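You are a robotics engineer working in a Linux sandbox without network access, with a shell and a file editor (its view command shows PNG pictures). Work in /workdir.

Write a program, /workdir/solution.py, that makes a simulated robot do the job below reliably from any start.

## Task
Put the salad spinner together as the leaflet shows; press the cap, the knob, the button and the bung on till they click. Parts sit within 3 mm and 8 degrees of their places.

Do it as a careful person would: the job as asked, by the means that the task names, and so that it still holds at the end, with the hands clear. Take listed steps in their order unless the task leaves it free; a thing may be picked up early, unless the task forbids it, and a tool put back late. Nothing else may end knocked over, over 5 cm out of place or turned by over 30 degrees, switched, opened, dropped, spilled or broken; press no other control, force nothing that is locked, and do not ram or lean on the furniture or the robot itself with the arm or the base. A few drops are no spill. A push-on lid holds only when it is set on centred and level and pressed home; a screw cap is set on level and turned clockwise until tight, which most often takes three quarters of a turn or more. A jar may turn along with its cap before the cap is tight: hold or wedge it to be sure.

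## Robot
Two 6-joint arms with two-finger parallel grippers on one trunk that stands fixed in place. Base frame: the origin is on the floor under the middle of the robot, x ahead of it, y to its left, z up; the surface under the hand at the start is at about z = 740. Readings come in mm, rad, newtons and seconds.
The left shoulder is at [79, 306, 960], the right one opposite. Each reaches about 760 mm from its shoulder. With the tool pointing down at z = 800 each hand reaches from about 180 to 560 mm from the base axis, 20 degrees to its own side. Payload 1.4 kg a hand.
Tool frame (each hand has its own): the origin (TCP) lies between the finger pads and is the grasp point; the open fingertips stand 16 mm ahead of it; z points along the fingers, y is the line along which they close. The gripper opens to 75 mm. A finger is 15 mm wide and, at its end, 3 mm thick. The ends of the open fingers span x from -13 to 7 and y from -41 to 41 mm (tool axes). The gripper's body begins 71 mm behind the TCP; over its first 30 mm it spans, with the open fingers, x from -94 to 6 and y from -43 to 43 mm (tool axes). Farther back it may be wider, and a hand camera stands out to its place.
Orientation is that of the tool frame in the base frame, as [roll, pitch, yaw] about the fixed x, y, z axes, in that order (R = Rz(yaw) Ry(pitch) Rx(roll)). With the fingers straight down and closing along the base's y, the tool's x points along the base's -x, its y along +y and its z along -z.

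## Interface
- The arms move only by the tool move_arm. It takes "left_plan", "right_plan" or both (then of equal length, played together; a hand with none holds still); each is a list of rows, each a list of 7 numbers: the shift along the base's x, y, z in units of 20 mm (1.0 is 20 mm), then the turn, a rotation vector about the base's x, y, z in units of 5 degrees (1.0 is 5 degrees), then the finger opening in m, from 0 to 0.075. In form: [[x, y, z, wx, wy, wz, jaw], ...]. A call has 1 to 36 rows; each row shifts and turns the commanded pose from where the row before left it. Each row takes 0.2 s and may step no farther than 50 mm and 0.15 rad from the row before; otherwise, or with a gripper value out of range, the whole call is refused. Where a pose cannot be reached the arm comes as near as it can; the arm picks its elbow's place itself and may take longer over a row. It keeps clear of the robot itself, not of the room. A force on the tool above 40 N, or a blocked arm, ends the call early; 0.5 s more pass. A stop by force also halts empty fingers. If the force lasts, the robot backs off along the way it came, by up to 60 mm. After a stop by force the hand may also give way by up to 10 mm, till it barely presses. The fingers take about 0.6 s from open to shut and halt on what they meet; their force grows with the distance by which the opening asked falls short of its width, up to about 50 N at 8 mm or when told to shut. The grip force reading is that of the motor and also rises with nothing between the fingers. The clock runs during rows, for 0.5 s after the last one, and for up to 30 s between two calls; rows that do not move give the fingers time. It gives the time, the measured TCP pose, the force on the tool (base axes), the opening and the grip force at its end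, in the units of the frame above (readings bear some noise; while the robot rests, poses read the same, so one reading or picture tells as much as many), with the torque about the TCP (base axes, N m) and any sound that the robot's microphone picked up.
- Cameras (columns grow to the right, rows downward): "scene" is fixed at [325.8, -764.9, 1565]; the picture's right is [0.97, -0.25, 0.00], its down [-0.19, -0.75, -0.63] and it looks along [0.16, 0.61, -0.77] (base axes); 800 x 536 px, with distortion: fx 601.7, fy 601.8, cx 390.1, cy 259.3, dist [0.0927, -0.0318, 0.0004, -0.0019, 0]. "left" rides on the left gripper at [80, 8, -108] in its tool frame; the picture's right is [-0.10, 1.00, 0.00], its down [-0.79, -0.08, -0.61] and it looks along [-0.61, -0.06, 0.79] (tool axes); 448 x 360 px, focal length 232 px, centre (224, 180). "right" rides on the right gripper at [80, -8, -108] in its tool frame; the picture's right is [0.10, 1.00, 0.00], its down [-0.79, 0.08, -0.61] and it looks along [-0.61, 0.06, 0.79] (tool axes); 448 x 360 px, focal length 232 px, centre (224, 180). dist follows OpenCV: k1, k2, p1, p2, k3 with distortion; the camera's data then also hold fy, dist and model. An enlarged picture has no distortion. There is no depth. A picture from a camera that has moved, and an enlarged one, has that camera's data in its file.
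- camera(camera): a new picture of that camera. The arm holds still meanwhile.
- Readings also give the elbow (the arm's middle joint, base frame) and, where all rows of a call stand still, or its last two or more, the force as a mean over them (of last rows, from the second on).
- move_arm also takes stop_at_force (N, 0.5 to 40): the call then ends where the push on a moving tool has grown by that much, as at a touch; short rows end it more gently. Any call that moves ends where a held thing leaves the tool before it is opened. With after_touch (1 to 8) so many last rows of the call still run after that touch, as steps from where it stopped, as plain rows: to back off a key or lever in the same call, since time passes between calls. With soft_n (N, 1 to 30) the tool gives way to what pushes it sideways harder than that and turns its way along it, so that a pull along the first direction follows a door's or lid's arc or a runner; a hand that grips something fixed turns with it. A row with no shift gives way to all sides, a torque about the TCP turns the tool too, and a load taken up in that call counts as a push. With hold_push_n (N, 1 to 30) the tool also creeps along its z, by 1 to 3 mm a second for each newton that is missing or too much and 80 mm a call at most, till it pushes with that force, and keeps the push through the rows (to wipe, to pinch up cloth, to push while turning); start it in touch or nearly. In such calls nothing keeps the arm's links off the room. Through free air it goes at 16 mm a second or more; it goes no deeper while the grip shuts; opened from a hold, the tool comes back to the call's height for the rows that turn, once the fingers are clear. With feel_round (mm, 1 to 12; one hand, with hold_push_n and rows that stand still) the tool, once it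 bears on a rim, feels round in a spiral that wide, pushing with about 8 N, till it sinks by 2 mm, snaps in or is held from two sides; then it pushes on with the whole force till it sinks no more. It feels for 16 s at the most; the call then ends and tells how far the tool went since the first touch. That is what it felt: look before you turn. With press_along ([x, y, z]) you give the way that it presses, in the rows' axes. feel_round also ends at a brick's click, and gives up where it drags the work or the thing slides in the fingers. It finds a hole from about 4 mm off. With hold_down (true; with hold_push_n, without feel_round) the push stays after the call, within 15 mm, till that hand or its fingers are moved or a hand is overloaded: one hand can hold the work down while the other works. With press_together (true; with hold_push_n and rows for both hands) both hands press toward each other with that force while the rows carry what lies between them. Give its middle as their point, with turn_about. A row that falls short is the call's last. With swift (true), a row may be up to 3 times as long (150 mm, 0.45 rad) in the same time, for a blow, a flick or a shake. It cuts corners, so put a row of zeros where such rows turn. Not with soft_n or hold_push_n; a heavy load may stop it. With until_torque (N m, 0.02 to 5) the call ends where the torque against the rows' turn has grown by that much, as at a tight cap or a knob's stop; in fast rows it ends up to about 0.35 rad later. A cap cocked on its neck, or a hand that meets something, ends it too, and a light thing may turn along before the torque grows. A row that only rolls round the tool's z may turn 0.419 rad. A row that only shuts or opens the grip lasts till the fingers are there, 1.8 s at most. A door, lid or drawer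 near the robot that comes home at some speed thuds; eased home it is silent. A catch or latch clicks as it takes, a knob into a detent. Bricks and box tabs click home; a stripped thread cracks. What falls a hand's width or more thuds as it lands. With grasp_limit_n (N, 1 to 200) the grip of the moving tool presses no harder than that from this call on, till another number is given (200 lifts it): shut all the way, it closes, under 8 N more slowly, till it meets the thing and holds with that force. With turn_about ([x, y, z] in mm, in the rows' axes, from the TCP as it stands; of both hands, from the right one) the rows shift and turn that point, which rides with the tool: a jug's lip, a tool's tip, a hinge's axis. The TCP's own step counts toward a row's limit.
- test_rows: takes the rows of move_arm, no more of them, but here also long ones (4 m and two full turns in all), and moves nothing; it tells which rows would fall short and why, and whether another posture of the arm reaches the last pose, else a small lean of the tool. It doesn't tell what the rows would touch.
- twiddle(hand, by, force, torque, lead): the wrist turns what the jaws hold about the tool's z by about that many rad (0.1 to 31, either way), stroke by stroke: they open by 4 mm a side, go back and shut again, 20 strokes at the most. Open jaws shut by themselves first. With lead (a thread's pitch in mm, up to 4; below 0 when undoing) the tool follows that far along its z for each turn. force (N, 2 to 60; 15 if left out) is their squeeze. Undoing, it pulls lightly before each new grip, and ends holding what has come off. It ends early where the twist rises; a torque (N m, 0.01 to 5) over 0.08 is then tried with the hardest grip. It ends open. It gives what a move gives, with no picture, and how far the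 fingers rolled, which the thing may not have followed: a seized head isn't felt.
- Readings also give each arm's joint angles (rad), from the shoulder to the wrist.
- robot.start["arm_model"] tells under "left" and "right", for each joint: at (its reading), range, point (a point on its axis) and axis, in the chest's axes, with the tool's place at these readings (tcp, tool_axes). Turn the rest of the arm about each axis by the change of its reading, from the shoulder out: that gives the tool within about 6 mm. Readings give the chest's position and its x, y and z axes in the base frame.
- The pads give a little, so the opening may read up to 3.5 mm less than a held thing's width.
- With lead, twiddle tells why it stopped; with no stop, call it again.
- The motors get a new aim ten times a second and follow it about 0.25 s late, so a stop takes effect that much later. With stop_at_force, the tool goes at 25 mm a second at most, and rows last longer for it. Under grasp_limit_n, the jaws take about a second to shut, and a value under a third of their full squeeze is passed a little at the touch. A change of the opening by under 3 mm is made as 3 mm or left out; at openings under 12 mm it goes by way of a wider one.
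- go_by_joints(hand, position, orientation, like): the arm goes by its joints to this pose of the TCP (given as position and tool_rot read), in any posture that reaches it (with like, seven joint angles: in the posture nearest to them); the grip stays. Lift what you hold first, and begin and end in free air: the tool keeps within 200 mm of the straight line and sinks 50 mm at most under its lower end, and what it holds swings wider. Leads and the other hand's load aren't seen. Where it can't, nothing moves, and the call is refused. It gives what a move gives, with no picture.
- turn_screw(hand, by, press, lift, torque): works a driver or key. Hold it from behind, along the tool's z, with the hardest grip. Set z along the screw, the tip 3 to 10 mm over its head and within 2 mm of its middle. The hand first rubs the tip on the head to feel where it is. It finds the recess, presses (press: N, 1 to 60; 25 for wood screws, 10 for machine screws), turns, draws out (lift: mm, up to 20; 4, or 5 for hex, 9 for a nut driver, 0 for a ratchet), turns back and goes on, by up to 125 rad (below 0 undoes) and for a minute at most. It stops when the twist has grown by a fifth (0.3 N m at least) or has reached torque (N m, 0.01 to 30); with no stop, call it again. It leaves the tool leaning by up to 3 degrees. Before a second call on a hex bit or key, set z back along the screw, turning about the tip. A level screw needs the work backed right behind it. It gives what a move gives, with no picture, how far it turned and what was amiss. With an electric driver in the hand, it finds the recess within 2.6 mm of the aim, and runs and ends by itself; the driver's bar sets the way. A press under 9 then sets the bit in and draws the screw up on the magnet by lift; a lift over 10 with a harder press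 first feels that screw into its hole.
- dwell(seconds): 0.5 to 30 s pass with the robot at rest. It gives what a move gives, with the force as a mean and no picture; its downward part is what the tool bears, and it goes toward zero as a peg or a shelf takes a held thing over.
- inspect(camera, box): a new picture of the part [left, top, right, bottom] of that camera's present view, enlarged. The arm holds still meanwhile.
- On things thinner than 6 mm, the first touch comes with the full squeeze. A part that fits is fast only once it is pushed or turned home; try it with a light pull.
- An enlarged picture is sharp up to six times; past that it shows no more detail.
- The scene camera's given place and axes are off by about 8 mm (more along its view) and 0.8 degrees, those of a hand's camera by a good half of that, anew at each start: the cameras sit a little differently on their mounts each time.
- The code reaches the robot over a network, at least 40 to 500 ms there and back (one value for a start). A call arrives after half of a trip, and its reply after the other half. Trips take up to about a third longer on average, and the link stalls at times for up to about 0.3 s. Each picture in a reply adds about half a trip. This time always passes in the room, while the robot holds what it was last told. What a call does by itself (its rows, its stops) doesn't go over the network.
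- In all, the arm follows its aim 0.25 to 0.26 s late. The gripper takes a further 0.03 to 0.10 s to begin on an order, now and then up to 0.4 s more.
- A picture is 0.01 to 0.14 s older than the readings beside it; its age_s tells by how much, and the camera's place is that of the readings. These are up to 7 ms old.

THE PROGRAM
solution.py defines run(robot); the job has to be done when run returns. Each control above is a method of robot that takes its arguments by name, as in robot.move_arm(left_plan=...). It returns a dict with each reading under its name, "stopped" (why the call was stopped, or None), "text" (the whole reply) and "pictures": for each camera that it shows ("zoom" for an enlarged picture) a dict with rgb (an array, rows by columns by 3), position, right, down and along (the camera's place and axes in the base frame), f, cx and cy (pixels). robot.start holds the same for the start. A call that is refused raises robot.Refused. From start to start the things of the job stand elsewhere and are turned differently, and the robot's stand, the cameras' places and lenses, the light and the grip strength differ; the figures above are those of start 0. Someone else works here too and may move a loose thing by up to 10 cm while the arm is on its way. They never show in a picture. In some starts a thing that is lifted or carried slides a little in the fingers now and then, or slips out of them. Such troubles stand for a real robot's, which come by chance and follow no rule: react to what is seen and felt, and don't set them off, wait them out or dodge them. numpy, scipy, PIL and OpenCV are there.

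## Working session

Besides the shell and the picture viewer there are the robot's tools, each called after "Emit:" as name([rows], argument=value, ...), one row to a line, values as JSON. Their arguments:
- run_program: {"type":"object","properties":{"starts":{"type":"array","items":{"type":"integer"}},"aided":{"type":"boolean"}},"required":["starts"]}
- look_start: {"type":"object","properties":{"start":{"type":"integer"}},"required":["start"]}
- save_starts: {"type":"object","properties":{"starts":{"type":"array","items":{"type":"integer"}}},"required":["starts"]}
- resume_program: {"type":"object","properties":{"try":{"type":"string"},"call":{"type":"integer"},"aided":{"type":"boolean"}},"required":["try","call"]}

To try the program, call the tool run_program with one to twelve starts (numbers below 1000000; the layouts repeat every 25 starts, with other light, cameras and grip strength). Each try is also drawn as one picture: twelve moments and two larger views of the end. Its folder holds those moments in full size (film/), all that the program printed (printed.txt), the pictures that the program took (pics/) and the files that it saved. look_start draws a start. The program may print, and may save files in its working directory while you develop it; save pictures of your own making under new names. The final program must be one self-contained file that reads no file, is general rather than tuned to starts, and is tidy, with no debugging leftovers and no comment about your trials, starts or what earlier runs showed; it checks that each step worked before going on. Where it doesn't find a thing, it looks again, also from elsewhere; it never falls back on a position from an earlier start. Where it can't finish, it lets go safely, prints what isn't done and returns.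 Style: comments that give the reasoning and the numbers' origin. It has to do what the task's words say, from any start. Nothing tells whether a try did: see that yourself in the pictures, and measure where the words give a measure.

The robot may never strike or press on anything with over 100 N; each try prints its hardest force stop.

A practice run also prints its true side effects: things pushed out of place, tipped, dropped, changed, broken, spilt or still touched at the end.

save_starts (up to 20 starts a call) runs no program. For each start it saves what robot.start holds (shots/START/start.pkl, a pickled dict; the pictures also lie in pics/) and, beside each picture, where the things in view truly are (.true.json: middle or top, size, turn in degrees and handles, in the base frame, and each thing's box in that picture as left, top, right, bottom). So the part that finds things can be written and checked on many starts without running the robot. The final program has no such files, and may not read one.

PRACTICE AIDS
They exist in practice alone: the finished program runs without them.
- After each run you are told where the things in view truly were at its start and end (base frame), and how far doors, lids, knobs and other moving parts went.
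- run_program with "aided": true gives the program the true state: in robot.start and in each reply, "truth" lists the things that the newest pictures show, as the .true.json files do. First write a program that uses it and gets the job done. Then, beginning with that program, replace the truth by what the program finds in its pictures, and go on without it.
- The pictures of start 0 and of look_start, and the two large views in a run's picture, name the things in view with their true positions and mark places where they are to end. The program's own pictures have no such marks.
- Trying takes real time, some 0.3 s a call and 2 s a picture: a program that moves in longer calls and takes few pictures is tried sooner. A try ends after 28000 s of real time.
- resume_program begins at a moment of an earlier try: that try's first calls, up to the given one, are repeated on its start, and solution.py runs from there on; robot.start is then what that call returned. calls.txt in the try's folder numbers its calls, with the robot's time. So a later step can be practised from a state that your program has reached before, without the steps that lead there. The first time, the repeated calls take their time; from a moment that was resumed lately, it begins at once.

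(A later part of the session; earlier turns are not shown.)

```bash
cd /workdir; cat src/40_fitting.py src/50_planning.py
```

```text
# ======================================================================================
# Laying a shape's edges on those of a picture
# ======================================================================================

FAINT = 0.02  # an edge of this contrast (in log brightness) is as likely grain as not
# In logarithms an edge is as strong in the shade as in the light; DARK is added first, to keep
# the grain of the darks down. TONES turns red, green and blue into brightness and two hues.
DARK, TONES = 25, np.float32([[1 / 3, 1.5, 0], [1 / 3, -1.5, 1], [1 / 3, 0, -1]])


class View:
    """A picture, free of distortion, with the camera that took it."""

    def __init__(self, camera, picture):
        self.camera, self.rgb, self.f = camera, picture["rgb"], picture["f"]
        self.centre = np.array([picture["cx"], picture["cy"]]) - 0.5  # pixel middles are whole
        self.extent = np.array(self.rgb.shape[1::-1])
        if "dist" in picture:
            K = np.array([[self.f, 0, self.centre[0]], [0, self.f, self.centre[1]], [0, 0, 1]])
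            lens = K * [[1, 1, 1], [1, picture["fy"] / self.f, 1], [1, 1, 1]]
            self.rgb = cv2.undistort(self.rgb, lens, np.array(picture["dist"], float), None, K)
        self.blurs = {}

    def pixels(self, points):
        return points[..., :2] / points[..., 2:] * self.f + self.centre

    def shows(self, points, border=3):
        u = self.pixels(points)
        return (points[..., 2] > 20) & np.all((u > border) & (u < self.extent - 1 - border), axis=-1)

    def blurred(self, sigma):
        sigma = round(sigma, 1)
        if sigma not in self.blurs:
            self.blurs[sigma] = cv2.GaussianBlur(self.rgb.astype(np.float32) + DARK, (0, 0), sigma)
        return self.blurs[sigma]

    def contrast(self):
        image = np.log(self.blurred(1.5)) @ TONES
        slope = np.hypot(*(norm(cv2.Sobel(image, -1, i, 1 - i)) / 8 for i in (0, 1)))
        return slope / (slope + FAINT)

    def nearest_edges(self, u, normals, reach):
        """For each pixel, how far along its normal the likeliest edge lies, and how sure it is."""
        sigma = max(0.7, reach / 5)
        steps = np.arange(-1.5 * sigma - reach, reach + 1.6 * sigma, 0.7 * sigma)
        steps -= steps.mean()
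        along = normals[:, ::-1] * [1, -1] * 1.5 * sigma
        at = np.float32((u + along * [[[-1]], [[0]], [[1]]]).reshape(-1, 1, 2)
                        + np.tile(normals, (3, 1))[:, None] * steps[:, None])
        cut = cv2.remap(self.blurred(sigma), at[..., 0], at[..., 1], cv2.INTER_CUBIC,
                        borderMode=cv2.BORDER_REPLICATE).reshape(3, len(u), -1, 3).mean(0)
        rise = (cut[:, 2:] - cut[:, :-2]) / 1.4
        # The edge's place comes from plain differences: logarithms would shift it into the darker side.
        slope, strength = norm(rise / cut.mean(1, keepdims=True) @ TONES), norm(rise / cut[:, 1:-1] @ TONES)[:, 1:-1]
        before, here, after = slope[:, :-2], slope[:, 1:-1], slope[:, 2:]
        sure = strength ** 2 / (strength ** 2 + FAINT ** 2) * ((here >= before) & (here > after))
        best = (np.sqrt(strength) * sure * np.exp(-0.5 * (steps[2:-2] / (0.6 * reach)) ** 2)).argmax(1)
        before, here, after, sure = (a[np.arange(len(u)), best] for a in (before, here, after, sure))
        between = (before - after) / np.minimum(before - 2 * here + after, -1e-9)
        return steps[2:-2][best] + 0.35 * sigma * np.clip(between, -1, 1), sure

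    def grain(self, sigma):
        """Which way the edges run at this blur: the cosine and sine of twice their normal's angle,
        fading where they are faint. The two maps are smaller than the picture by the scale given last."""
        scale = max(1.0, sigma / 1.3)
        image = cv2.resize(self.blurred(sigma), None, fx=1 / scale, fy=1 / scale, interpolation=cv2.INTER_LINEAR)
        image = np.log(image) @ TONES
        gx, gy = (cv2.Sobel(image, -1, i, 1 - i, scale=sigma / scale / 8) for i in (1, 0))
        xx, xy, yy = (gx * gx).sum(2), (gx * gy).sum(2), (gy * gy).sum(2)
        return (xx - yy) / (xx + yy + FAINT ** 2), 2 * xy / (xx + yy + FAINT ** 2), scale

    def agreement(self, u, normals, sigma):
        """How well each row of pixels lies on edges with these normals, from -1 to 1."""
        *maps, scale = self.grain(sigma)
        at = np.float32((u + 0.5) / scale - 0.5)
        straight, slanted = (cv2.remap(image, at[..., 0], at[..., 1], cv2.INTER_LINEAR) for image in maps)
        a, b = normals.T
        return (straight * (a * a - b * b) + slanted * 2 * a * b).mean(-1)

    def best_shifts(self, u, normals, cov, sigma, count):
        """The shifts that lay most of these pixels on edges that run their way."""
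        *maps, scale = self.grain(sigma)
        r = int(min(3.5 * np.sqrt(np.diag(cov).max()) / scale + 2, 60))
        straight, slanted = (np.pad(image, r + 1) for image in maps)
        score = np.zeros((2 * r + 1, 2 * r + 1), np.float32)
        for (x, y), (a, b) in zip(np.round((u + 0.5) / scale + 0.5).astype(int), normals):
            window = np.s_[y:y + 2 * r + 1, x:x + 2 * r + 1]
            score += (a * a - b * b) * straight[window] + 2 * a * b * slanted[window]
        shifts = np.moveaxis(np.mgrid[-r:r + 1, -r:r + 1][::-1], 0, -1) * scale
        score = score / len(u) - 0.012 * (shifts @ inverse(cov + np.eye(2) * scale ** 2) * shifts).sum(-1)
        peaks = (score == cv2.dilate(score, np.ones((3, 3)))) & (score > score.max() - 0.15)
        return shifts[peaks][np.argsort(-score[peaks])[:count]]


def nothing_hidden(points):
    return np.zeros(len(points), bool)


class Fit:
    """The pose of a shape in one view, from a guess M (in the camera's frame) with covariance cov.

    hidden(points) tells which points other things cover. `match` is the share of the
    shape's edges that were found, `count` how many were looked for; `info` and `pull` are
    the measurement of the step from M."""

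    def __init__(self, view, shape, M, cov, hidden, starts=3, thorough=False):
        self.view, self.shape, self.guess, self.hidden = view, shape, M, hidden
        self.depth = max(norm(put(M, shape.middle)), 50)
        self.px = view.f / self.depth  # pixels to the mm
        self.fine = max(2.0, 0.5 * self.px)  # the shapes are good to some tenths of a mm
        self.cov = cov + np.diag(spread(0.1, 0.05) ** 2)
        self.match, self.merit, self.count, self.surprise, self.pose = 0.0, -np.inf, 0, 0.0, M
        u, normals, motion, _ = self.sample(M, 5)
        if len(u) < 8:
            return
        # Of the doubt, a mere shift is searched for, and the rest sets how far to feel.
        shift = motion.mean(0)
        shift_cov = shift @ self.cov @ shift.T
        gain = self.cov @ shift.T @ inverse(shift_cov)
        across = np.einsum("ni,nij->nj", normals, motion)
        rest = np.sqrt(np.mean((across @ (self.cov - gain @ shift @ self.cov) * across).sum(1)))
        reach = np.clip(2.5 * rest, 1.5 * self.fine, 24)
        shifts = [np.zeros(2)]
        if np.sqrt(np.trace(shift_cov)) > 0.6 * self.fine:
            u, normals, _, _ = self.sample(M, max(4, reach))
            if len(u) >= 8:
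                shifts = view.best_shifts(u, normals, shift_cov, max(1, reach / 4), starts)
        for start in shifts:
            self.refine(gain @ start, reach)
        if thorough and self.match < 0.75:
            for step in self.swarm(np.sqrt(np.mean((across @ self.cov * across).sum(1)))):
                self.refine(step, min(reach, 2.5 * self.fine))

    @property
    def good(self):
        # A shape laid on mere wood grain and shadows finds a third of its edges at the most.
        return self.match > 0.5 and self.count >= 14 and self.surprise < 25

    def swarm(self, width):
        """A few steps that lay the shape on edges, bred from many drawn at random from the doubt,
        which spreads the edges by `width` pixels. This finds what a turn or a change of distance
        has put out of the reach of refine()."""
        M, random = self.guess, np.random.default_rng(0)
        points, normals = self.visible(M, 4)[0], self.sample(M, 4)[1]
        points, normals = points[::len(points) // 120 + 1] - M[:3, 3], normals[::len(points) // 120 + 1]
        root, trials = np.linalg.cholesky(self.cov), np.zeros((1, 6))
        for scatter in 1.3, 0.4, 0.2, 0.1, 0.05:
            trials = np.repeat(trials, 1600 // len(trials), 0) + scatter * random.normal(size=(1600, 6))
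            steps = trials @ root.T
            moved = points @ Rotation.from_rotvec(steps[:, 3:]).as_matrix().mT + (M[:3, 3] + steps[:, :3])[:, None]
            u = self.view.pixels(moved)
            score = self.view.agreement(u, normals, np.clip(0.3 * scatter * width, 1, 6)) - 0.004 * norm(trials) ** 2
            best = []  # the likeliest, but no two alike
            for i in np.argsort(-score)[:300]:
                apart = np.abs(((u[best] - u[i]) * normals).sum(-1)).mean(-1)
                if len(best) < 40 and np.all(apart > max(0.25 * scatter * width, 0.7 * self.fine)):
                    best.append(i)
            trials = trials[np.resize(best, 40)]
        return steps[best[:4]]

    def visible(self, M, gap):
        """The shape's edges as the view shows them at M, in the camera's frame."""
        points, tangents, outward = self.shape.edges(inverse(M)[:3, 3], gap / self.px)
        points = put(M, points)
        keep = self.view.shows(points)
        if keep.any():
            keep[keep] = ~self.hidden(points[keep])
        return points[keep], tangents[keep] @ M[:3, :3].T, outward[keep] @ M[:3, :3].T

    def sample(self, M, gap):
        """Pixels on the shape's edges, their normals, their motion with a step of M, and
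        whether the normal points out of (1) or into (-1) an outline."""
        points, tangents, outward = self.visible(M, gap)
        slide = np.concatenate([np.tile(np.eye(2), (len(points), 1, 1)),
                                -points[:, :2, None] / points[:, 2:, None]], 2) * self.view.f / points[:, 2:, None]
        normals = unit(np.einsum("nij,nj->ni", slide, tangents))[:, ::-1] * [1, -1]
        motion = np.concatenate([slide, np.cross((points - M[:3, 3])[:, None], slide)], 2)
        return self.view.pixels(points), normals, motion, np.sign(np.einsum("ni,nij,nj->n", normals, slide, outward))

    def refine(self, step, reach):
        # A seventh unknown takes up the blur and glare that swell an outline, by half a pixel or so.
        x, prior = np.r_[step, 0], np.diag(np.full(7, 1 / 0.55 ** 2))
        prior[:6, :6] = inverse(self.cov)
        rounds = int(np.ceil(np.log(reach / self.fine) / np.log(1.5))) + 1
        for reach in [*np.geomspace(reach, self.fine, rounds), self.fine]:
            u, normals, motion, outward = self.sample(nudged(self.guess, x[:6]), max(4, reach))
            if len(u) < 8:
                return
            J = np.c_[np.einsum("ni,nij->nj", normals, motion), outward]
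            found, sure = self.view.nearest_edges(u, normals, reach)
            value = found + J[:, :6] @ x[:6]
            # Neighbouring points share their errors, so they count as 40 at the most.
            worth = sure * min(0.5, 40 / len(u)) / (reach / 5) ** 2
            for _ in range(4):
                miss = (value - J @ x) / (reach / 3)
                weight = worth / (1 + miss ** 2) ** 2
                info, pull = J.T @ (J * weight[:, None]), J.T @ (weight * value)
                x = np.linalg.solve(info + prior, pull)
        match = np.mean(sure / (1 + miss ** 4))
        merit = match - 0.01 * x @ prior @ x
        if merit > self.merit:
            self.match, self.merit, self.count, self.pose = match, merit, len(u), nudged(self.guess, x[:6])
            swell = info[:6, 6] / (info[6, 6] + prior[6, 6])
            info, pull = info[:6, :6] - np.outer(swell, info[6, :6]), pull[:6] - swell * pull[6]
            # No picture is trusted beyond the shape's own errors and a fifth of a pixel.
            side, line = 0.07 + 0.2 / self.px, unit(put(self.guess, self.shape.middle))
            floor = np.diag(np.r_[[side] * 3, [2 * side / self.shape.size] * 3] ** 2)
            floor[:3, :3] += np.outer(line, line) * (0.5 * side * self.depth / self.shape.size) ** 2
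            soften = inverse(np.eye(6) + info @ floor)
            self.info, self.pull = soften @ info, soften @ pull
            step = np.linalg.solve(self.info + prior[:6, :6], self.pull)
            self.surprise = step @ prior[:6, :6] @ step

# ======================================================================================
# Choosing grips, postures and paths
# ======================================================================================

TRUNK_X, TRUNK_TOP = 190.0, 975.0  # test_rows finds the robot's own trunk in the way short of these
SPINS = about(2, np.arange(0, 360, 10) * DEG)


def strain(arm, T):
    """The cost of the arm's posture at each tool pose; infinite out of reach."""
    q = arm.joints(T)
    room = np.minimum(q - JOINT_LOW, JOINT_HIGH - q).min(-1)
    cost = 0.06 / (np.maximum(room, 0) + 0.03) + 0.15 * q[..., 5] ** 2 + 0.5 * q[..., 4] ** 2
    return np.where(room > 0.04, cost, np.inf)


def body_points(arm):
    """Points all over a hand and along its forearm."""
    points = [(a + b) / 2 for piece in hand_pieces(round(arm.width))
              for a, b in itertools.combinations_with_replacement(piece.corners, 2)]
    _, _, elbow, wrist, *_ = links_at(arm.side, arm.q)
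    # The robot keeps its arms farther apart than their shapes call for.
    star = np.r_[np.eye(3), -np.eye(3)]
    hand = put(arm.pose, points)[:, None] + 22 * star[np.arange(len(points)) % 6, None]
    forearm = np.linspace(elbow[:3, 3], wrist[:3, 3], 8)[:, None] + 65 * star
    return np.r_[hand.reshape(-1, 3), forearm.reshape(-1, 3)]


class Obstacles:
    """What a hand has to keep clear of: clouds of points, the table with its boards, the trunk."""

    def __init__(self, clouds, boards=None):
        self.points, self.boards = np.vstack([np.zeros((0, 3)), *clouds]), boards

    def floor(self, points):
        z = np.full(len(points), TABLE_Z if self.boards else BOARD_Z)
        for board in self.boards:
            z[np.all(np.abs(put(board, points)[:, :2]) < BOARD_HALF + 2, axis=1)] = BOARD_Z
        return z

    def gaps(self, T, pieces):
        """Each piece's distance from the clouds, and from table and trunk, up to 40 mm."""
        points = (self.points - T[:3, 3]) @ T[:3, :3]
        points = points[np.abs(points - [0, 0, -90]).max(1) < 240]
        gaps = np.full((2, len(pieces)), 40.0)
        for i, piece in enumerate(pieces):
            offset = points - piece.middle
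            near = points[np.einsum("ni,ni->n", offset, offset) < (piece.size + 25) ** 2]
            gaps[0, i] = piece.distance(near).min(initial=40)
            if self.boards is not None:
                corners = put(T, piece.corners)
                below = corners[:, 2] - (self.floor(corners) if corners[:, 2].min() < BOARD_Z + 25 else BOARD_Z)
< truncated lines 268-337 >
...the least height
            hand = hand_across(lean * DEG, min(top - low, 11))
            holds += [(lean, 0, pose((0, radius, low)) @ about(0, -flare) @ hand)
                      for radius, flare in ((wall, np.negative(wall)) if wall else [(0, 0)])]
        if not shape.large:  # from the side or from below, with the pad's own point or a shallower one
            leans = [lean for lean in range(-180, 180, 5) if abs(lean) > 35 and (abs(lean) < 70 or lean % 10 == 0)]
            holds += [(lean, 0.5 + 0.6 * short, raised(leaning(0, lean * DEG), min(low + 6, (low + top) / 2))
                       @ pose(-PAD - UP * short)) for lean in leans for short in (0, 3)]
        grips += [Grip(kind, hold, width, cost + more + 0.5 * min(abs(lean / 45 - 0.3), 1.5) ** 2)
                  for lean, more, hold in holds]
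    if not shape.large:
        grips += [Grip(kind, pose(shape.middle) @ about(0, np.pi / 2) @ pose(-PAD - UP * short), shape.height, 2 + 0.6 * short)
                  for short in (0, 3)]
    return grips


class Station:
    """A pose at which a part is picked up or set down, and what each grip costs there.

    The hand has to be able to rise from it by `rise`, and may let go at any of `drops` above it.
    Grips that are like those of the `failed` carries cost more."""

    def __init__(self, T, obstacles, rise=25, drops=(0,), failed=()):
        self.pose, self.obstacles, self.rise, self.drops, self.failed = T, obstacles, rise, drops, failed
        self.bound, self.cost = functools.cache(self.bound), functools.cache(self.cost)

    def bound(self, arm, grip):
        """The cost of the arm's posture alone, at each spin."""
        tools = self.pose @ grip.holds
        alike = sum((tools * (carry.source.pose @ carry.take))[:, :3, :3].sum((1, 2)) > 1 + 2 * np.cos(25 * DEG)
                    for carry in self.failed if carry.arm is arm)
        return strain(arm, np.array([tools, raised(tools, self.rise)])).max(0) + 2 * alike

    def cost(self, arm, grip):
        """The whole cost at each spin, and the drop that it takes."""
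        costs, drops = np.full(len(SPINS), np.inf), np.zeros(len(SPINS))
        for i in np.flatnonzero(np.isfinite(self.bound(arm, grip))):
            for drop in self.drops:
                cost = self.bound(arm, grip)[i] + 0.12 * drop
                if cost < costs[i]:
                    cost += self.obstacles.crowding(self.pose @ grip.holds[i], grip.width + 2 * LEAST_GAP,
                                                    np.linspace(drop, max(self.rise, drop), 3))
                    if cost < costs[i]:
                        costs[i], drops[i] = cost, drop
        return costs, drops


class Carry:
    """The cheapest way for one hand to take a part from one station to another."""

    def __init__(self, arms, kind, source, target, limit=40.0, yaw=None):
        self.cost, self.arm, self.source, self.target = limit, None, source, target
        options = []
        for arm, grip in itertools.product(arms, grips_for(kind)):
            bound = grip.cost + source.bound(arm, grip).min()
            if bound < limit:
                options.append((bound + target.bound(arm, grip).min(), arm, grip))
        # A part whose yaw shows is turned as the leaflet has it, where that costs little.
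        turns = yaw_of(target.pose) + (np.arange(len(SPINS)) - np.arange(len(SPINS))[:, None]) * 10 * DEG
        askew = 0 if yaw is None else 1.5 * np.minimum(np.abs(wrap(turns - yaw)), 2)
        for bound, arm, grip in sorted(options, key=lambda option: option[0]):
            if bound >= self.cost:
                break
            if not grip.free.any():
                continue
            taking = np.where(grip.free, grip.cost + source.cost(arm, grip)[0], np.inf)
            if taking.min() + target.bound(arm, grip).min() < self.cost:
                setting, drops = target.cost(arm, grip)
                costs = taking[:, None] + setting + askew
                i, j = np.unravel_index(costs.argmin(), costs.shape)
                if costs[i, j] < self.cost:
                    self.cost, self.arm, self.grip, self.drop = costs[i, j], arm, grip, drops[j]
                    self.take, self.leave = grip.holds[i], grip.holds[j]

    def __bool__(self):
        return self.arm is not None


def free_spots(part, obstacles):
    """Level places on and between the boards where the part would stand clear of all else:
    rows of (x, y, z, the room left around it)."""
    corners = np.vstack([put(inverse(board), np.array(BOARD.lines)[:, 0]) for board in obstacles.boards])
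    shape, spots = part.shape, []
    foot = norm(shape.cloud[shape.cloud[:, 2] < 9, :2]).max() if shape.large else shape.size
    ring = (foot + 4) * SPINS[::3, :3, 0]
    area = Convex([(x, y, z) for x, y, _ in corners for z in (0, 2000)])  # surely all table
    others = cKDTree(obstacles.points)
    for x, y in itertools.product(*(np.arange(low, high, 15) for low, high in zip(corners.min(0)[:2], corners.max(0)))):
        levels = obstacles.floor(ring + (x, y, 0))
        if np.ptp(levels) == 0 and area.distance(ring + (x, y, 1000)).max() < 0.2 * foot:
            room = others.query(shape.cloud[::9] + (x, y, levels[0]), distance_upper_bound=70)[0].min()
            spots.append((x, y, levels[0], min(room, 70)))
    return np.array([spot for spot in spots if spot[3] > 8]).reshape(-1, 4)


def rests_for(part, obstacles):
    """A few stations at which the part can be put by to change the grip or the hand."""
    spots, rests = free_spots(part, obstacles), []
    for wanted in (330, 0), (400, 0), (400, 200), (400, -200), (380, 380), (380, -380), (500, 100), (500, -100):
        if not len(spots):
            break
        x, y, z, _ = spots[np.argmin(norm(spots[:, :2] - wanted) - 2.5 * spots[:, 3])]
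        spots = spots[norm(spots[:, :2] - (x, y)) > 40]
        rests.append(pose((x, y, z)))
        if not part.shape.large and tilt_of(part.pose) > 55 * DEG:  # it may as well lie, along an arm's reach
            for side, head in itertools.product(ARM_BASE, (1, -1)):
                way = np.arctan2(y - ARM_BASE[side][1], x - ARM_BASE[side][0])
                rests.append(pose((x, y, z + part.shape.radius)) @ about(2, way) @ about(1, head * np.pi / 2)
                             @ pose(-part.shape.middle))
    return [Station(T, obstacles) for T in rests]


def plan_carry(arms, part, source, target):
    """The first carry on the cheapest way between two stations: straight there, or by way of a rest."""
    yaw = LEAFLET_YAW.get(part.kind)
    best = Carry(arms, part.kind, source, target, yaw=yaw)
    total, detour = best.cost, 6  # putting a part by is worth avoiding, but not at any price
    if total > detour + 5:
        for rest in rests_for(part, source.obstacles):
            first = Carry(arms, part.kind, source, rest, total - detour - 2)
            second = first and Carry(arms, part.kind, rest, target, total - detour - first.cost, yaw)
            if second:
                best, total = first, first.cost + second.cost + detour
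    best.total = total  # dev
    return best


def awkwardness(places, size, obstacles):
    """A rough cost of picking up a part of this size at each place: it may be far off, behind
    something tall, beside another part or on a board's edge."""
    tall, every = (cKDTree(obstacles.points[obstacles.points[:, 2] > z, :2]) for z in (TABLE_Z + 45, 0))
    costs = []
    for base in ARM_BASE.values():
        ways = (base - places)[:, :2]
        # To reach beyond 500 mm the hand has to lean, and lies along 200 mm of the way back to the shoulder.
        room = tall.query(places[:, None, :2] + unit(ways)[:, None] * np.arange(0, 201, 50)[:, None])[0].min(1)
        barred = np.maximum(110 - room, 0) * np.interp(norm(ways), (480, 600), (0.1, 1))
        costs.append((np.maximum(np.abs(norm(ways) - 430) - 130, 0) + barred) / 10)
    levels = np.array([obstacles.floor(places + (size + 6) * way) for way in SPINS[::4, :3, 0]])
    return np.min(costs, 0) + np.maximum(size + 25 - every.query(places[:, :2])[0], 0) / 4 + np.ptp(levels, axis=0) / 4


def plan_shove(arms, part, obstacles):
    """How the shut fingers best shove a small part to where it is handier: (arm, tool's start, shift).
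    Unlike a grip, that works with the hand rolled any way, its camera clear of the table and the spinner."""
    cloud, size, options = put(part.pose, part.shape.cloud), part.shape.size, []
    own, others, foot = Obstacles([cloud]), cKDTree(obstacles.points), cloud[:, 2].min()
    heading, lean, roll = np.array(list(itertools.product(range(-60, 61, 15), range(0, 61, 10), range(-110, 111, 22)))).T
    tips = np.vstack([piece.corners for piece in hand_pieces(0)[:4:2]])
    present = awkwardness(part.middle[None], size, obstacles)
    for arm in arms:
        bearing = np.arctan2(*(part.middle - ARM_BASE[arm.side])[1::-1])
        tools = leaning(bearing + heading * DEG, lean * DEG) @ about(2, roll * DEG)
        # The fingers' middle, 8 mm from their ends, passes through the part's; their ends are 3 mm above the ground.
        tools[:, :3, 3] = part.middle - tools[:, :3, :3] @ [-3, 0, 8]
        tools[:, 2, 3] = foot + 3 - (tools[:, 2, :3] @ tips.T).min(1)
        for face in (1, 0, 0), (0, 1, 0.18), (0, -1, 0.18):  # the fingers' front edges and their two backs
            normals = tools[:, :3, :3] @ face
            ways = unit(normals * (1, 1, 0) + 1e-6)
            start = strain(arm, pose(-(size + 10) * ways) @ tools)
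            for far in 35, 70:
                worse = awkwardness(part.middle + far * ways, size, obstacles) - present
                costs = np.maximum(start, strain(arm, pose(far * ways) @ tools)) + 5 * normals[:, 2] ** 2 + worse
                options += [(costs[i], arm, tools[i], ways[i], far) for i in
                            np.flatnonzero(np.isfinite(costs) & (worse < 1) & (np.abs(normals[:, 2] + 0.3) < 0.55))]
    best, least = None, np.inf
    for cost, arm, tool, way, far in sorted(options, key=lambda option: option[0]):
        if cost >= least:
            break
        track = cloud[::7] + np.linspace(0.3, 1, 5)[:, None, None] * far * way
        # It cannot be shoved up onto a board, nor into another thing, nor towards the table's front edge.
        if (obstacles.floor(np.vstack(track)).max() > foot + 3 or others.query(track)[0].min() < 4
                or track[..., 0].min() < min(cloud[:, 0].min(), 330)):
            continue
        start = pose(-8 * way) @ tool
        while min(own.gaps(raised(start, z), hand_pieces(0)).min() for z in (0, 10, 25)) < 4:
            start = pose(-3 * way) @ start
        shift = (tool[:3, 3] - start[:3, 3]) + (far - 0.7 * size) * way
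        stops = [pose(share * shift) @ start for share in (0, 0.5, 1)]
        cost += max(strain(arm, T) / 2 + obstacles.crowding(T, 0, (0, 15, 30)) for T in stops)
        if cost < least:
            best, least = (arm, start, shift), cost
    if not best:
        raise Trouble(f"the {part.name} is out of the hands' reach")
    DEV.note("SHOVE", part.name, part.middle, best[0].side, best[2], best[1][:3, 2], best[1][:3, 0], least)  # dev
    return best


def lifted(arm, T, height):
    """The posture with the tool so far above T, or as near to that as the arm gets."""
    return np.clip(arm.joints(raised(T, height), 0.4), JOINT_LOW + 0.04, JOINT_HIGH - 0.04)


def path_to(arm, goal, obstacles):
    """Joint postures from here to the true tool pose goal: up, across and down, as low as is safe."""
    pieces = hand_pieces(round(arm.width if arm.load else arm.jaw))
    if arm.load:
        pieces = pieces + [Convex(put(arm.load.local, arm.load.shape.cloud[::5]), 2)]

    def gap(T):
        return obstacles.gaps(T, pieces).min()

    def beside(T):
        """A pose near T from which the hand can rise freely, in case something overhangs it."""
        def room(T):
            return min(gap(arm.truly(lifted(arm, T, z))) for z in range(0, 130, 25))
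        shifts = [0 * UP, *(far * way for far in (15, 30, 55) for way in SPINS[::4, :3, 0])]
        return pose(max(shifts, key=lambda shift: min(room(pose(shift) @ T), 12) - norm(shift) / 15)) @ T

    options, least = [], min(0, gap(arm.pose) - 1)
    for sidestep in False, True:
        if max((gap for _, gap, _ in options), default=-np.inf) > min(6, gap(arm.pose) - 1, gap(goal) - 1):
            break
        ends = [beside(T) if sidestep else T for T in (arm.pose, goal)]
        lowest = min(arm.pose[2, 3], goal[2, 3])
        for height in [0] + [z for z in (830, 870, 910, 950, 990, 1040, 1100) if z > lowest]:
            first, last = ([lifted(arm, T, z) for z in (0, height - T[2, 3])[not sidestep:] if z >= 0] for T in ends)
            path = np.vstack([np.linspace(a, b, int(np.abs(b - a).max() / 0.05) + 2)[1:]
                              for a, b in itertools.pairwise([arm.q, *first, *last[::-1], arm.joints(goal)])])
            poses = np.array([arm.pose] + [arm.truly(q) for q in path])
            lengths, gaps = norm(np.diff(poses[:, :3, 3], axis=0)), np.array([gap(T) for T in poses[1:]])
            if gaps.min() > least:
                options.append(((lengths + 2) @ (1 + 40 * np.exp(-gaps / 7)), gaps.min(), path))
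                if gaps.min() > 25:
                    break
    if not options:
        raise Trouble(f"the {arm.side} hand has no free way there")
    return min(options, key=lambda option: option[0])[2]


def viewpoints(arm, points, obstacles, hidden_from, dip, besides):
    """The best few tool poses from which the arm's camera sees these points, looking down by about
    `dip` and across the lines of sight `besides`; hidden_from(eye, points) tells which are covered."""
    middle, mount = points.mean(0), arm.camera.local[:3, 3]
    way = np.arctan2(*(middle - ARM_BASE[arm.side])[1::-1])
    # The lines of sight pass over or between the open fingers.
    heading, lean, up, aside, far = np.array(list(itertools.product(
        range(-75, 76, 25), range(0, 80, 13), (18, 33), (-20, 0, 20), (210, 280, 360, 460)))).T
    tools = leaning(way + heading * DEG, lean * DEG)
    rays = (tools @ about(1, -up * DEG) @ about(0, aside * DEG))[:, :3, 2]
    eyes = middle - far[:, None] * rays
    tools[:, :3, 3] = eyes - tools[:, :3, :3] @ mount
    alike = np.max([np.abs(rays @ other) for other in besides] + [0 * far], axis=0)
    bounds = strain(arm, tools) + far / 200 + 4 * alike ** 2 + 8 * (rays[:, 2] + np.sin(dip)) ** 2
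    bounds[tools[:, 2, 3] < TABLE_Z + 70] = np.inf
    found = []
    for i in np.argsort(bounds)[:250]:
        if bounds[i] > (found[5][0] if len(found) > 5 else 12):
            break
        gap = obstacles.gaps(tools[i], hand_pieces(75)).min()
        if gap > 20:
            found = sorted(found + [(bounds[i] + (40 - gap) / 15 + 7 * hidden_from(eyes[i], points).mean(), i)])
    return [tools[i] for _, i in found[:6]]
```

```bash
cd /workdir; sed -n 52,128p src/50_planning.py; cat src/60_bench.py
```

```text
                corners = put(T, piece.corners)
                below = corners[:, 2] - (self.floor(corners) if corners[:, 2].min() < BOARD_Z + 25 else BOARD_Z)
                trunk = np.maximum(corners[:, 0] - np.interp(corners[:, 2], [800, 880], [TRUNK_X - 30, TRUNK_X]),
                                   corners[:, 2] - TRUNK_TOP)
                gaps[1, i] = min(below.min() - piece.pad, trunk.min(), 40)
        return gaps

    def crowding(self, T, width, lifts=(0,)):
        """The cost of how near the hand comes to things at T and above it; infinite if it touches."""
        gaps = np.full((2, 8), 40.0)
        for lift in lifts:
            gaps = np.minimum(gaps, self.gaps(raised(T, lift), hand_pieces(round(width))))
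            if gaps.min() < 0.5:
                return np.inf
        gaps[1, :4] += 5  # the fingertips are meant to come near the table
        blind = self.gaps(T, [SIGHT])[0, 0] < 0
        return 2 * np.exp(-gaps[:, :4] / 2.5).sum() + 2 * np.exp(-gaps[:, 4:] / 6).sum() + 1.5 * blind


class Grip:
    """A way to hold a part: the tool's poses in the part's frame, one for each spin about its axis."""

    def __init__(self, kind, hold, width, cost):
        self.kind, self.holds, self.width, self.cost = kind, SPINS @ hold, width, cost

    def free(self):
        """At which spins the hand stays clear of the part itself, from open to nearly shut."""
        own, holds = Obstacles([SHAPES[self.kind].cloud]), self.holds[:None if self.kind in LEAFLET_YAW else 1]
        return np.resize([all(own.gaps(hold, hand_pieces(round(self.width + 2 * gap))).min() > least
                              for gap, least in ((LEAST_GAP, 0.4), (2, 0))) for hold in holds], len(SPINS))


LEAST_GAP = 4.5  # between each opened finger and the part
LEAFLET_YAW = {"lid": -90 * DEG, "wheel": -140 * DEG}  # as seen "from above"; both spin freely
# Where a part can be held: (width, least height of the fingertips, top of that stretch, cost),
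# and for a pinch on a wall, that wall's radius and flare.
HOLDS = {
    "bowl": [(3, 80, 100, 0, 84.8, 10.8 * DEG)],
    "basket": [(18, 8, 20, 0), (2.2, 60, 78, 3, 73.2, 11.6 * DEG)],
    "plate": [(12, 42, 73, 0)],
    "lid": [(5, 12.5, 22, 0, 50.5, 0)],
    "sun": [(18.8, 12, 19, 0), (22, 2, 10, 2)],
    "planet": [(14, 11.8, 19, 0), (29, 2, 10, 0.7)],
    "wheel": [(24, 27, 37, 0)],
    "collar": [(22, 1.5, 9, 0)],
    "knob": [(22.8, 31, 44, 0)],
    "cap": [(24, 2, 12, 0)],
    "plunger": [(12, 13, 23, 0)],
    "button": [(30, 8, 20, 0)],
    "bung": [(12.6, 11, 22, 0), (29, 6, 9, 4)],
}


def hand_across(lean, depth):
    """A tool that leans by this much against the z axis, its fingertips at height 0, and the
    axis through the middle of the fingers' lowest `depth` mm."""
    hand = leaning(0, lean) @ pose(-PAD)
    corners = put(hand, [(6, 0, -20), (6, 0, 16)] + [(x, 0, z) for z, x, _ in FINGER[:2]])
    outline = np.linspace(corners[:-1], corners[1:], 60).reshape(-1, 3)
    tip = outline[outline[:, 2] < outline[:, 2].min() + depth / 2]
    return pose(-np.array([(tip[:, 0].min() + tip[:, 0].max()) / 2, 0, tip[:, 2].min()])) @ hand


@functools.cache
def grips_for(kind):
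    """The fingers close square to the part's axis and lean by any angle; a lying part can
    also be taken by its two ends."""
    shape, grips = SHAPES[kind], []
    for width, low, top, cost, *wall in HOLDS[kind]:
        holds = []
        for lean in range(-30, 51, 5) if shape.large else range(-45, 66, 5):  # from above, down to the least height
            hand = hand_across(lean * DEG, min(top - low, 11))
            holds += [(lean, 0, pose((0, radius, low)) @ about(0, -flare) @ hand)
                      for radius, flare in ((wall, np.negative(wall)) if wall else [(0, 0)])]
        if not shape.large:  # from the side or from below, with the pad's own point or a shallower one
            leans = [lean for lean in range(-180, 180, 5) if abs(lean) > 35 and (abs(lean) < 70 or lean % 10 == 0)]

# ======================================================================================
# Moving and looking
# ======================================================================================


def rows_through(arm, poses):
    return [[*map(float, step_to(b, a) / spread(20, 5)), arm.jaw / 1000] for a, b in itertools.pairwise(poses)]


def shortfall(reply):
    """By how many mm a row falls short at the worst; a turn counts as at the hand's length."""
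    found = re.findall(r"short by ([\d.]+) mm and ([\d.]+) rad", reply["text"])
    return max([float(mm) + 100 * float(rad) for mm, rad in found], default=0.0)


class Bench:
    """The robot and all that is known of its workplace."""

    def __init__(self, robot):
        self.robot, self.belief = robot, Belief()
        self.arms = [Arm(self.belief, side, robot.start) for side in ARM_BASE]
        # The scene camera's stated place is off by about 8 mm and 0.8 degrees.
        self.scene = Camera(self.belief, "scene", robot.start["pictures"]["scene"], spread(10, 1))
        self.boards = [Thing(self.belief, "board") for _ in range(2)]
        self.parts = [Thing(self.belief, kind) for kind in SHAPES for _ in range(3 if kind == "planet" else 1)]
        self.clicks = self.upsets = 0  # how many have been heard, and how often a thing was not where it should be

    def part(self, kind):
        return next(part for part in self.parts if part.kind == kind)

    def other(self, arm):
        return self.arms[1 - self.arms.index(arm)]

    def ask(self, control, **arguments):
        reply = getattr(self.robot, control)(**arguments)
        DEV.asked(self, control, arguments, reply)  # dev
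        self.clicks += bool(re.search("heard:.*(snap|click)", reply["text"]))
        for arm in self.arms:
            if arm.side + "_position" in reply:
                arm.take_reading(reply)
            elif arguments.get("camera") == arm.side:  # a picture's place tells how far the arm has crept
                picture, = reply["pictures"].values()
                arm.take_pose(stated_pose(picture) @ inverse(arm.camera.mount))
        return reply

    def obstacles(self, without=(), arms=()):
        clouds = [put(part.pose, part.shape.cloud) for part in self.parts if part.known and part not in without]
        return Obstacles(clouds + [body_points(arm) for arm in arms],
                         [inverse(board.pose) for board in self.boards if board.known])

    def ground(self, points, without=None):
        """The height at which something would come to lie there: on the table, a board or a large part."""
        heights = self.obstacles(self.parts).floor(points)
        for part in self.parts:
            if part.known and part.shape.large and part is not without:
                heights = np.maximum(heights, part.pose[2, 3] + part.shape.top(points - part.pose[:3, 3]))
        return heights

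    def in_area(self, points):
        """Which points lie where the things are. The table's front edge runs just before the boards."""
        if not self.boards[0].known:
            return np.ones(points.shape[:-1], bool)
        corners = np.vstack([put(board.pose, np.array(BOARD.lines)[:, 0]) for board in self.boards])
        return np.all((points > corners.min(0) - (25, 150, np.inf)) & (points < corners.max(0) + (90, 150, np.inf)), -1)

    # ---------------------------------------------------------------------- moving

    def drive(self, arm, poses, pace=30, rest=0, **options):
        """Takes the tool from its present reading through these, by up to pace mm a row, and
        then stands still for rest rows. Gives the last reply."""
        poses = [arm.read, *arm.aims(poses)]
        steps = np.array([step_to(b, a) for a, b in itertools.pairwise(poses)])
        marks = np.r_[0, np.cumsum(np.maximum(norm(steps[:, :3]) / pace, norm(steps[:, 3:]) / 0.13) + 1e-6)]
        count = int(np.ceil(marks[-1]))
        times = np.linspace(0, marks[-1], count + 1)[1:]
        if count > 3:  # the first and the last row go at a third of the pace
            times = np.interp(np.arange(1, count + 3), [0, 1, count + 1, count + 2],
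                              [0, 1 / 3, marks[-1] - 1 / 3, marks[-1]])
        legs = np.minimum(np.searchsorted(marks, times), len(steps)) - 1
        poses = [arm.read] + [nudged(poses[i], steps[i] * (t - marks[i]) / (marks[i + 1] - marks[i]))
                              for i, t in zip(legs, times)]
        rows = rows_through(arm, poses + poses[-1:] * rest)
        for first in range(0, len(rows), 36):
            reply = self.ask("move_arm", **{arm.side + "_plan": rows[first:first + 36]}, **options)
            if arm.load and (arm.width < 0.8 or "left the tool" in reply["text"]):
                part, arm.load = arm.load, None
                part.lose()
                raise Trouble(f"the {part.name} slipped out of the fingers")
            if reply["stopped"] and not options or shortfall(reply) > 6:
                raise Trouble(f"the {arm.side} arm was stopped: {reply['stopped'] or 'out of reach'}")
        return reply

    def nudge(self, arm, step, pace=4):
        """A short step; one row of rest lets the arm settle before it is read."""
        self.drive(arm, [nudged(arm.read, np.pad(step, (0, 6 - len(step))))], pace, rest=1)
        arm.review_lag()

    def travel(self, arm, goal, without=()):
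        """Goes to a true tool pose, over whatever is in the way."""
        path = path_to(arm, goal, self.obstacles([arm.load, *without], [self.other(arm)]))
        poses = [tool_at(arm.side, q) for q in path]
        trial = rows_through(arm, [arm.read] + poses[::-(len(poses) // 12 + 1)][::-1])
        if shortfall(self.ask("test_rows", **{arm.side + "_plan": trial})) > 6:
            raise Trouble(f"the {arm.side} arm cannot go that way")
        self.drive(arm, poses, 28 if arm.load else 42, rest=1)

    def bring_camera(self, arm, points, dip, thing=None, besides=()):
        """Takes an empty hand to where its camera sees these points (of that thing) well.
        Gives the view from there, or None if it cannot get to any such place."""
        arm.jaw, obstacles = 75, self.obstacles()
        # The other hand needs room to go down with its part, and up again.
        obstacles.points = np.vstack([obstacles.points, *(body_points(self.other(arm)) + UP * z for z in (-45, 0, 45))])
        for goal in viewpoints(arm, points, obstacles, self.cover(arm.camera, thing), dip, besides):
            with contextlib.suppress(Trouble):
                self.travel(arm, goal)
                view = self.shoot(arm.camera)
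                self.take_bearings(view, [thing])
                return view
        return None

    def glide(self, arm, goal, pace=12, within=0.0, tries=1):
        """Goes straight to a true tool pose nearby. Each step ends a mm or two off at random, so
        it is repeated until the height is `within` so much, and the rest within a little more."""
        for _ in range(tries):
            step = step_to(goal, arm.pose)
            if np.all(np.abs(step) < within * spread((1.5, 1.5, 1), 1.5)):
                break
            self.nudge(arm, step, pace)

    def lift(self, arm, height, pace=10):
        self.drive(arm, [tool_at(arm.side, lifted(arm, arm.pose, h)) for h in (height / 2, height)], pace)

    def set_jaw(self, arm, opening):
        arm.jaw = float(np.clip(opening, 0, 75))
        with contextlib.suppress(Trouble):  # the fingers move even where the arm strains to hold its pose
            self.drive(arm, [arm.read], rest=1)

    def park(self, arm, other_first=True):
        """Swings the arm out to its side, where it hides nothing and is in nobody's way."""
        way = np.sign(ARM_BASE[arm.side][1]) * 85 * DEG
        goal = pose(ARM_BASE[arm.side]) @ about(2, way) @ pose((260, 0, 45)) @ leaning(0, 10 * DEG)
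        try:
            if norm(step_to(goal, arm.pose)[:3]) > 50:
                self.travel(arm, goal)
        except Trouble:
            if not other_first or self.other(arm).load:
                raise
            self.park(self.other(arm), False)
            self.park(arm, False)

    # ---------------------------------------------------------------------- looking

    def shoot(self, camera, point=None, radius=None):
        """A picture; given a point, an enlarged one that holds this many mm around it."""
        if point is not None:
            x, y, z = put(inverse(camera.pose), point)
            k1, k2 = camera.distortion[:2]
            ray = np.array([x, y]) / max(z, 20)
            middle = camera.centre + camera.f * ray * (1 + k1 * ray @ ray + k2 * (ray @ ray) ** 2)
            # Enlarged pictures gain nothing past six times.
            share = max(2 * radius * camera.f / max(z, 20) * np.sqrt(1 + ray @ ray) / camera.extent[1], 1 / 6)
            if share < 0.85:
                half = camera.extent * share / 2
                middle = np.clip(middle, half, camera.extent - half)
                window = [int(round(v)) for v in (*(middle - half), *(middle + half))]
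                return View(camera, self.ask("inspect", camera=camera.name, box=window)["pictures"]["zoom"])
        return View(camera, self.ask("camera", camera=camera.name)["pictures"][camera.name])

    def cover(self, camera, thing=None):
        """Gives hidden(eye, points): which points the hands and the other parts hide from an eye."""
        covers = [(part.pose, part.shape, {}) for part in self.parts if part.known and part is not thing]
        for arm in self.arms:
            own = camera is arm.camera
            covers += [(arm.pose, piece, {"margin": 1 if own else 2})
                       for piece in hand_pieces(round(arm.width))[:5 if own else None]]
            if not own:
                covers += [(T, ARM_LINK, {"margin": 5}) for T in links_at(arm.side, arm.q)[1:3]]
        covers = [(inverse(T), put(T, shape.middle), shape, more) for T, shape, more in covers]

        def hidden(eye, points):
            hit, rays, far = np.zeros(len(points), bool), unit(points - eye), norm(points - eye)
            for back, middle, shape, more in covers:
                along = np.clip(rays @ (middle - eye), 0, far)
                near = ~hit & (norm(eye + rays * along[:, None] - middle) < shape.size + 5)
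                if near.any():
                    hit[near] = shape.blocks(put(back, points[near]), put(back, eye), **more)
            return hit
        return hidden

    def fit(self, view, thing, thorough=False):
        M, J = self.belief.between(view.camera, thing)
        eye, hidden = view.camera.pose, self.cover(view.camera, thing)
        fit = Fit(view, thing.shape, M, J @ self.belief.cov @ J.T,
                  lambda points: hidden(eye[:3, 3], put(eye, points)), thorough=thorough)
        fit.J = J
        return fit

    def measure(self, view, thing, firm=False):
        """Learns from where the thing is in this view; tells whether it was seen there."""
        fit, before = self.fit(view, thing), self.belief.cov.copy()
        # Perhaps it has been nudged, alone or with all else: that is believed if it explains the picture better.
        for alone in (True, False)[not thing.parent:]:
            if firm or fit.count < 20 or fit.match > 0.7 and fit.surprise < 10:
                break
            kept, self.belief.cov = self.belief.cov, before.copy()
            thing.loosen(alone=alone)
            if view.camera.parent and not alone:
                view.camera.parent.loosen()
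            again = self.fit(view, thing, thorough=not alone)
            if again.good and again.match - fit.match > 0.07 - 0.004 * (fit.surprise - again.surprise):
                again.loose = f"LOOSE{'' if alone else 'ALL'}(m{fit.match:.2f} s{fit.surprise:.0f})"  # dev
                fit = again
                self.upsets += 1
            else:
                self.belief.cov = kept
        DEV.fitted(self, view, thing, fit)  # dev
        if fit.good:
            self.belief.learn(fit.J, fit.info, fit.pull)
        return fit.good

    def look_at(self, cameras, things, point, radius):
        """Measures these things in an enlarged picture from each camera; gives those that were seen."""
        upsets, views = self.upsets, [self.shoot(camera, point, radius) for camera in cameras]
        pairs = list(itertools.product(views, things))
        seen = {thing for view, thing in pairs if self.measure(view, thing)}
        if self.upsets > upsets and len(pairs) > 1:  # what was learnt before the upset has been doubted with it
            seen |= {thing for view, thing in pairs if self.measure(view, thing, firm=True)}
        return seen

    def take_bearings(self, view, without=()):
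        """Measures the large parts in a view, which fixes where its camera truly is."""
        large = [part for part in self.parts if part.known and part.shape.large and part not in without
                 and view.shows(put(inverse(view.camera.pose), part.middle), -40)]
        large.sort(key=lambda part: -unit(put(inverse(view.camera.pose), part.middle))[2])
        return sum(self.measure(view, part) for part in large)

    def check_fingers(self, arm):
        """Measures where the camera sits on the hand, by the open fingers in its picture.
        Gives the number of pictures in which that worked."""
        good = 0
        for view in self.shoot(arm.camera), self.shoot(arm.camera, put(arm.pose, (-12, 0, 0)), 48):
            M, J = self.belief.between(arm.camera, arm)
            fit = Fit(view, finger_edges(arm.width), M, J @ self.belief.cov @ J.T, nothing_hidden, thorough=True)
            DEV.fitted(self, view, None, fit)  # dev
            if fit.good and fit.match > 0.66:  # more than one finger alone could give
                self.belief.learn(J, fit.info, fit.pull)
                good += 1
        return good
```

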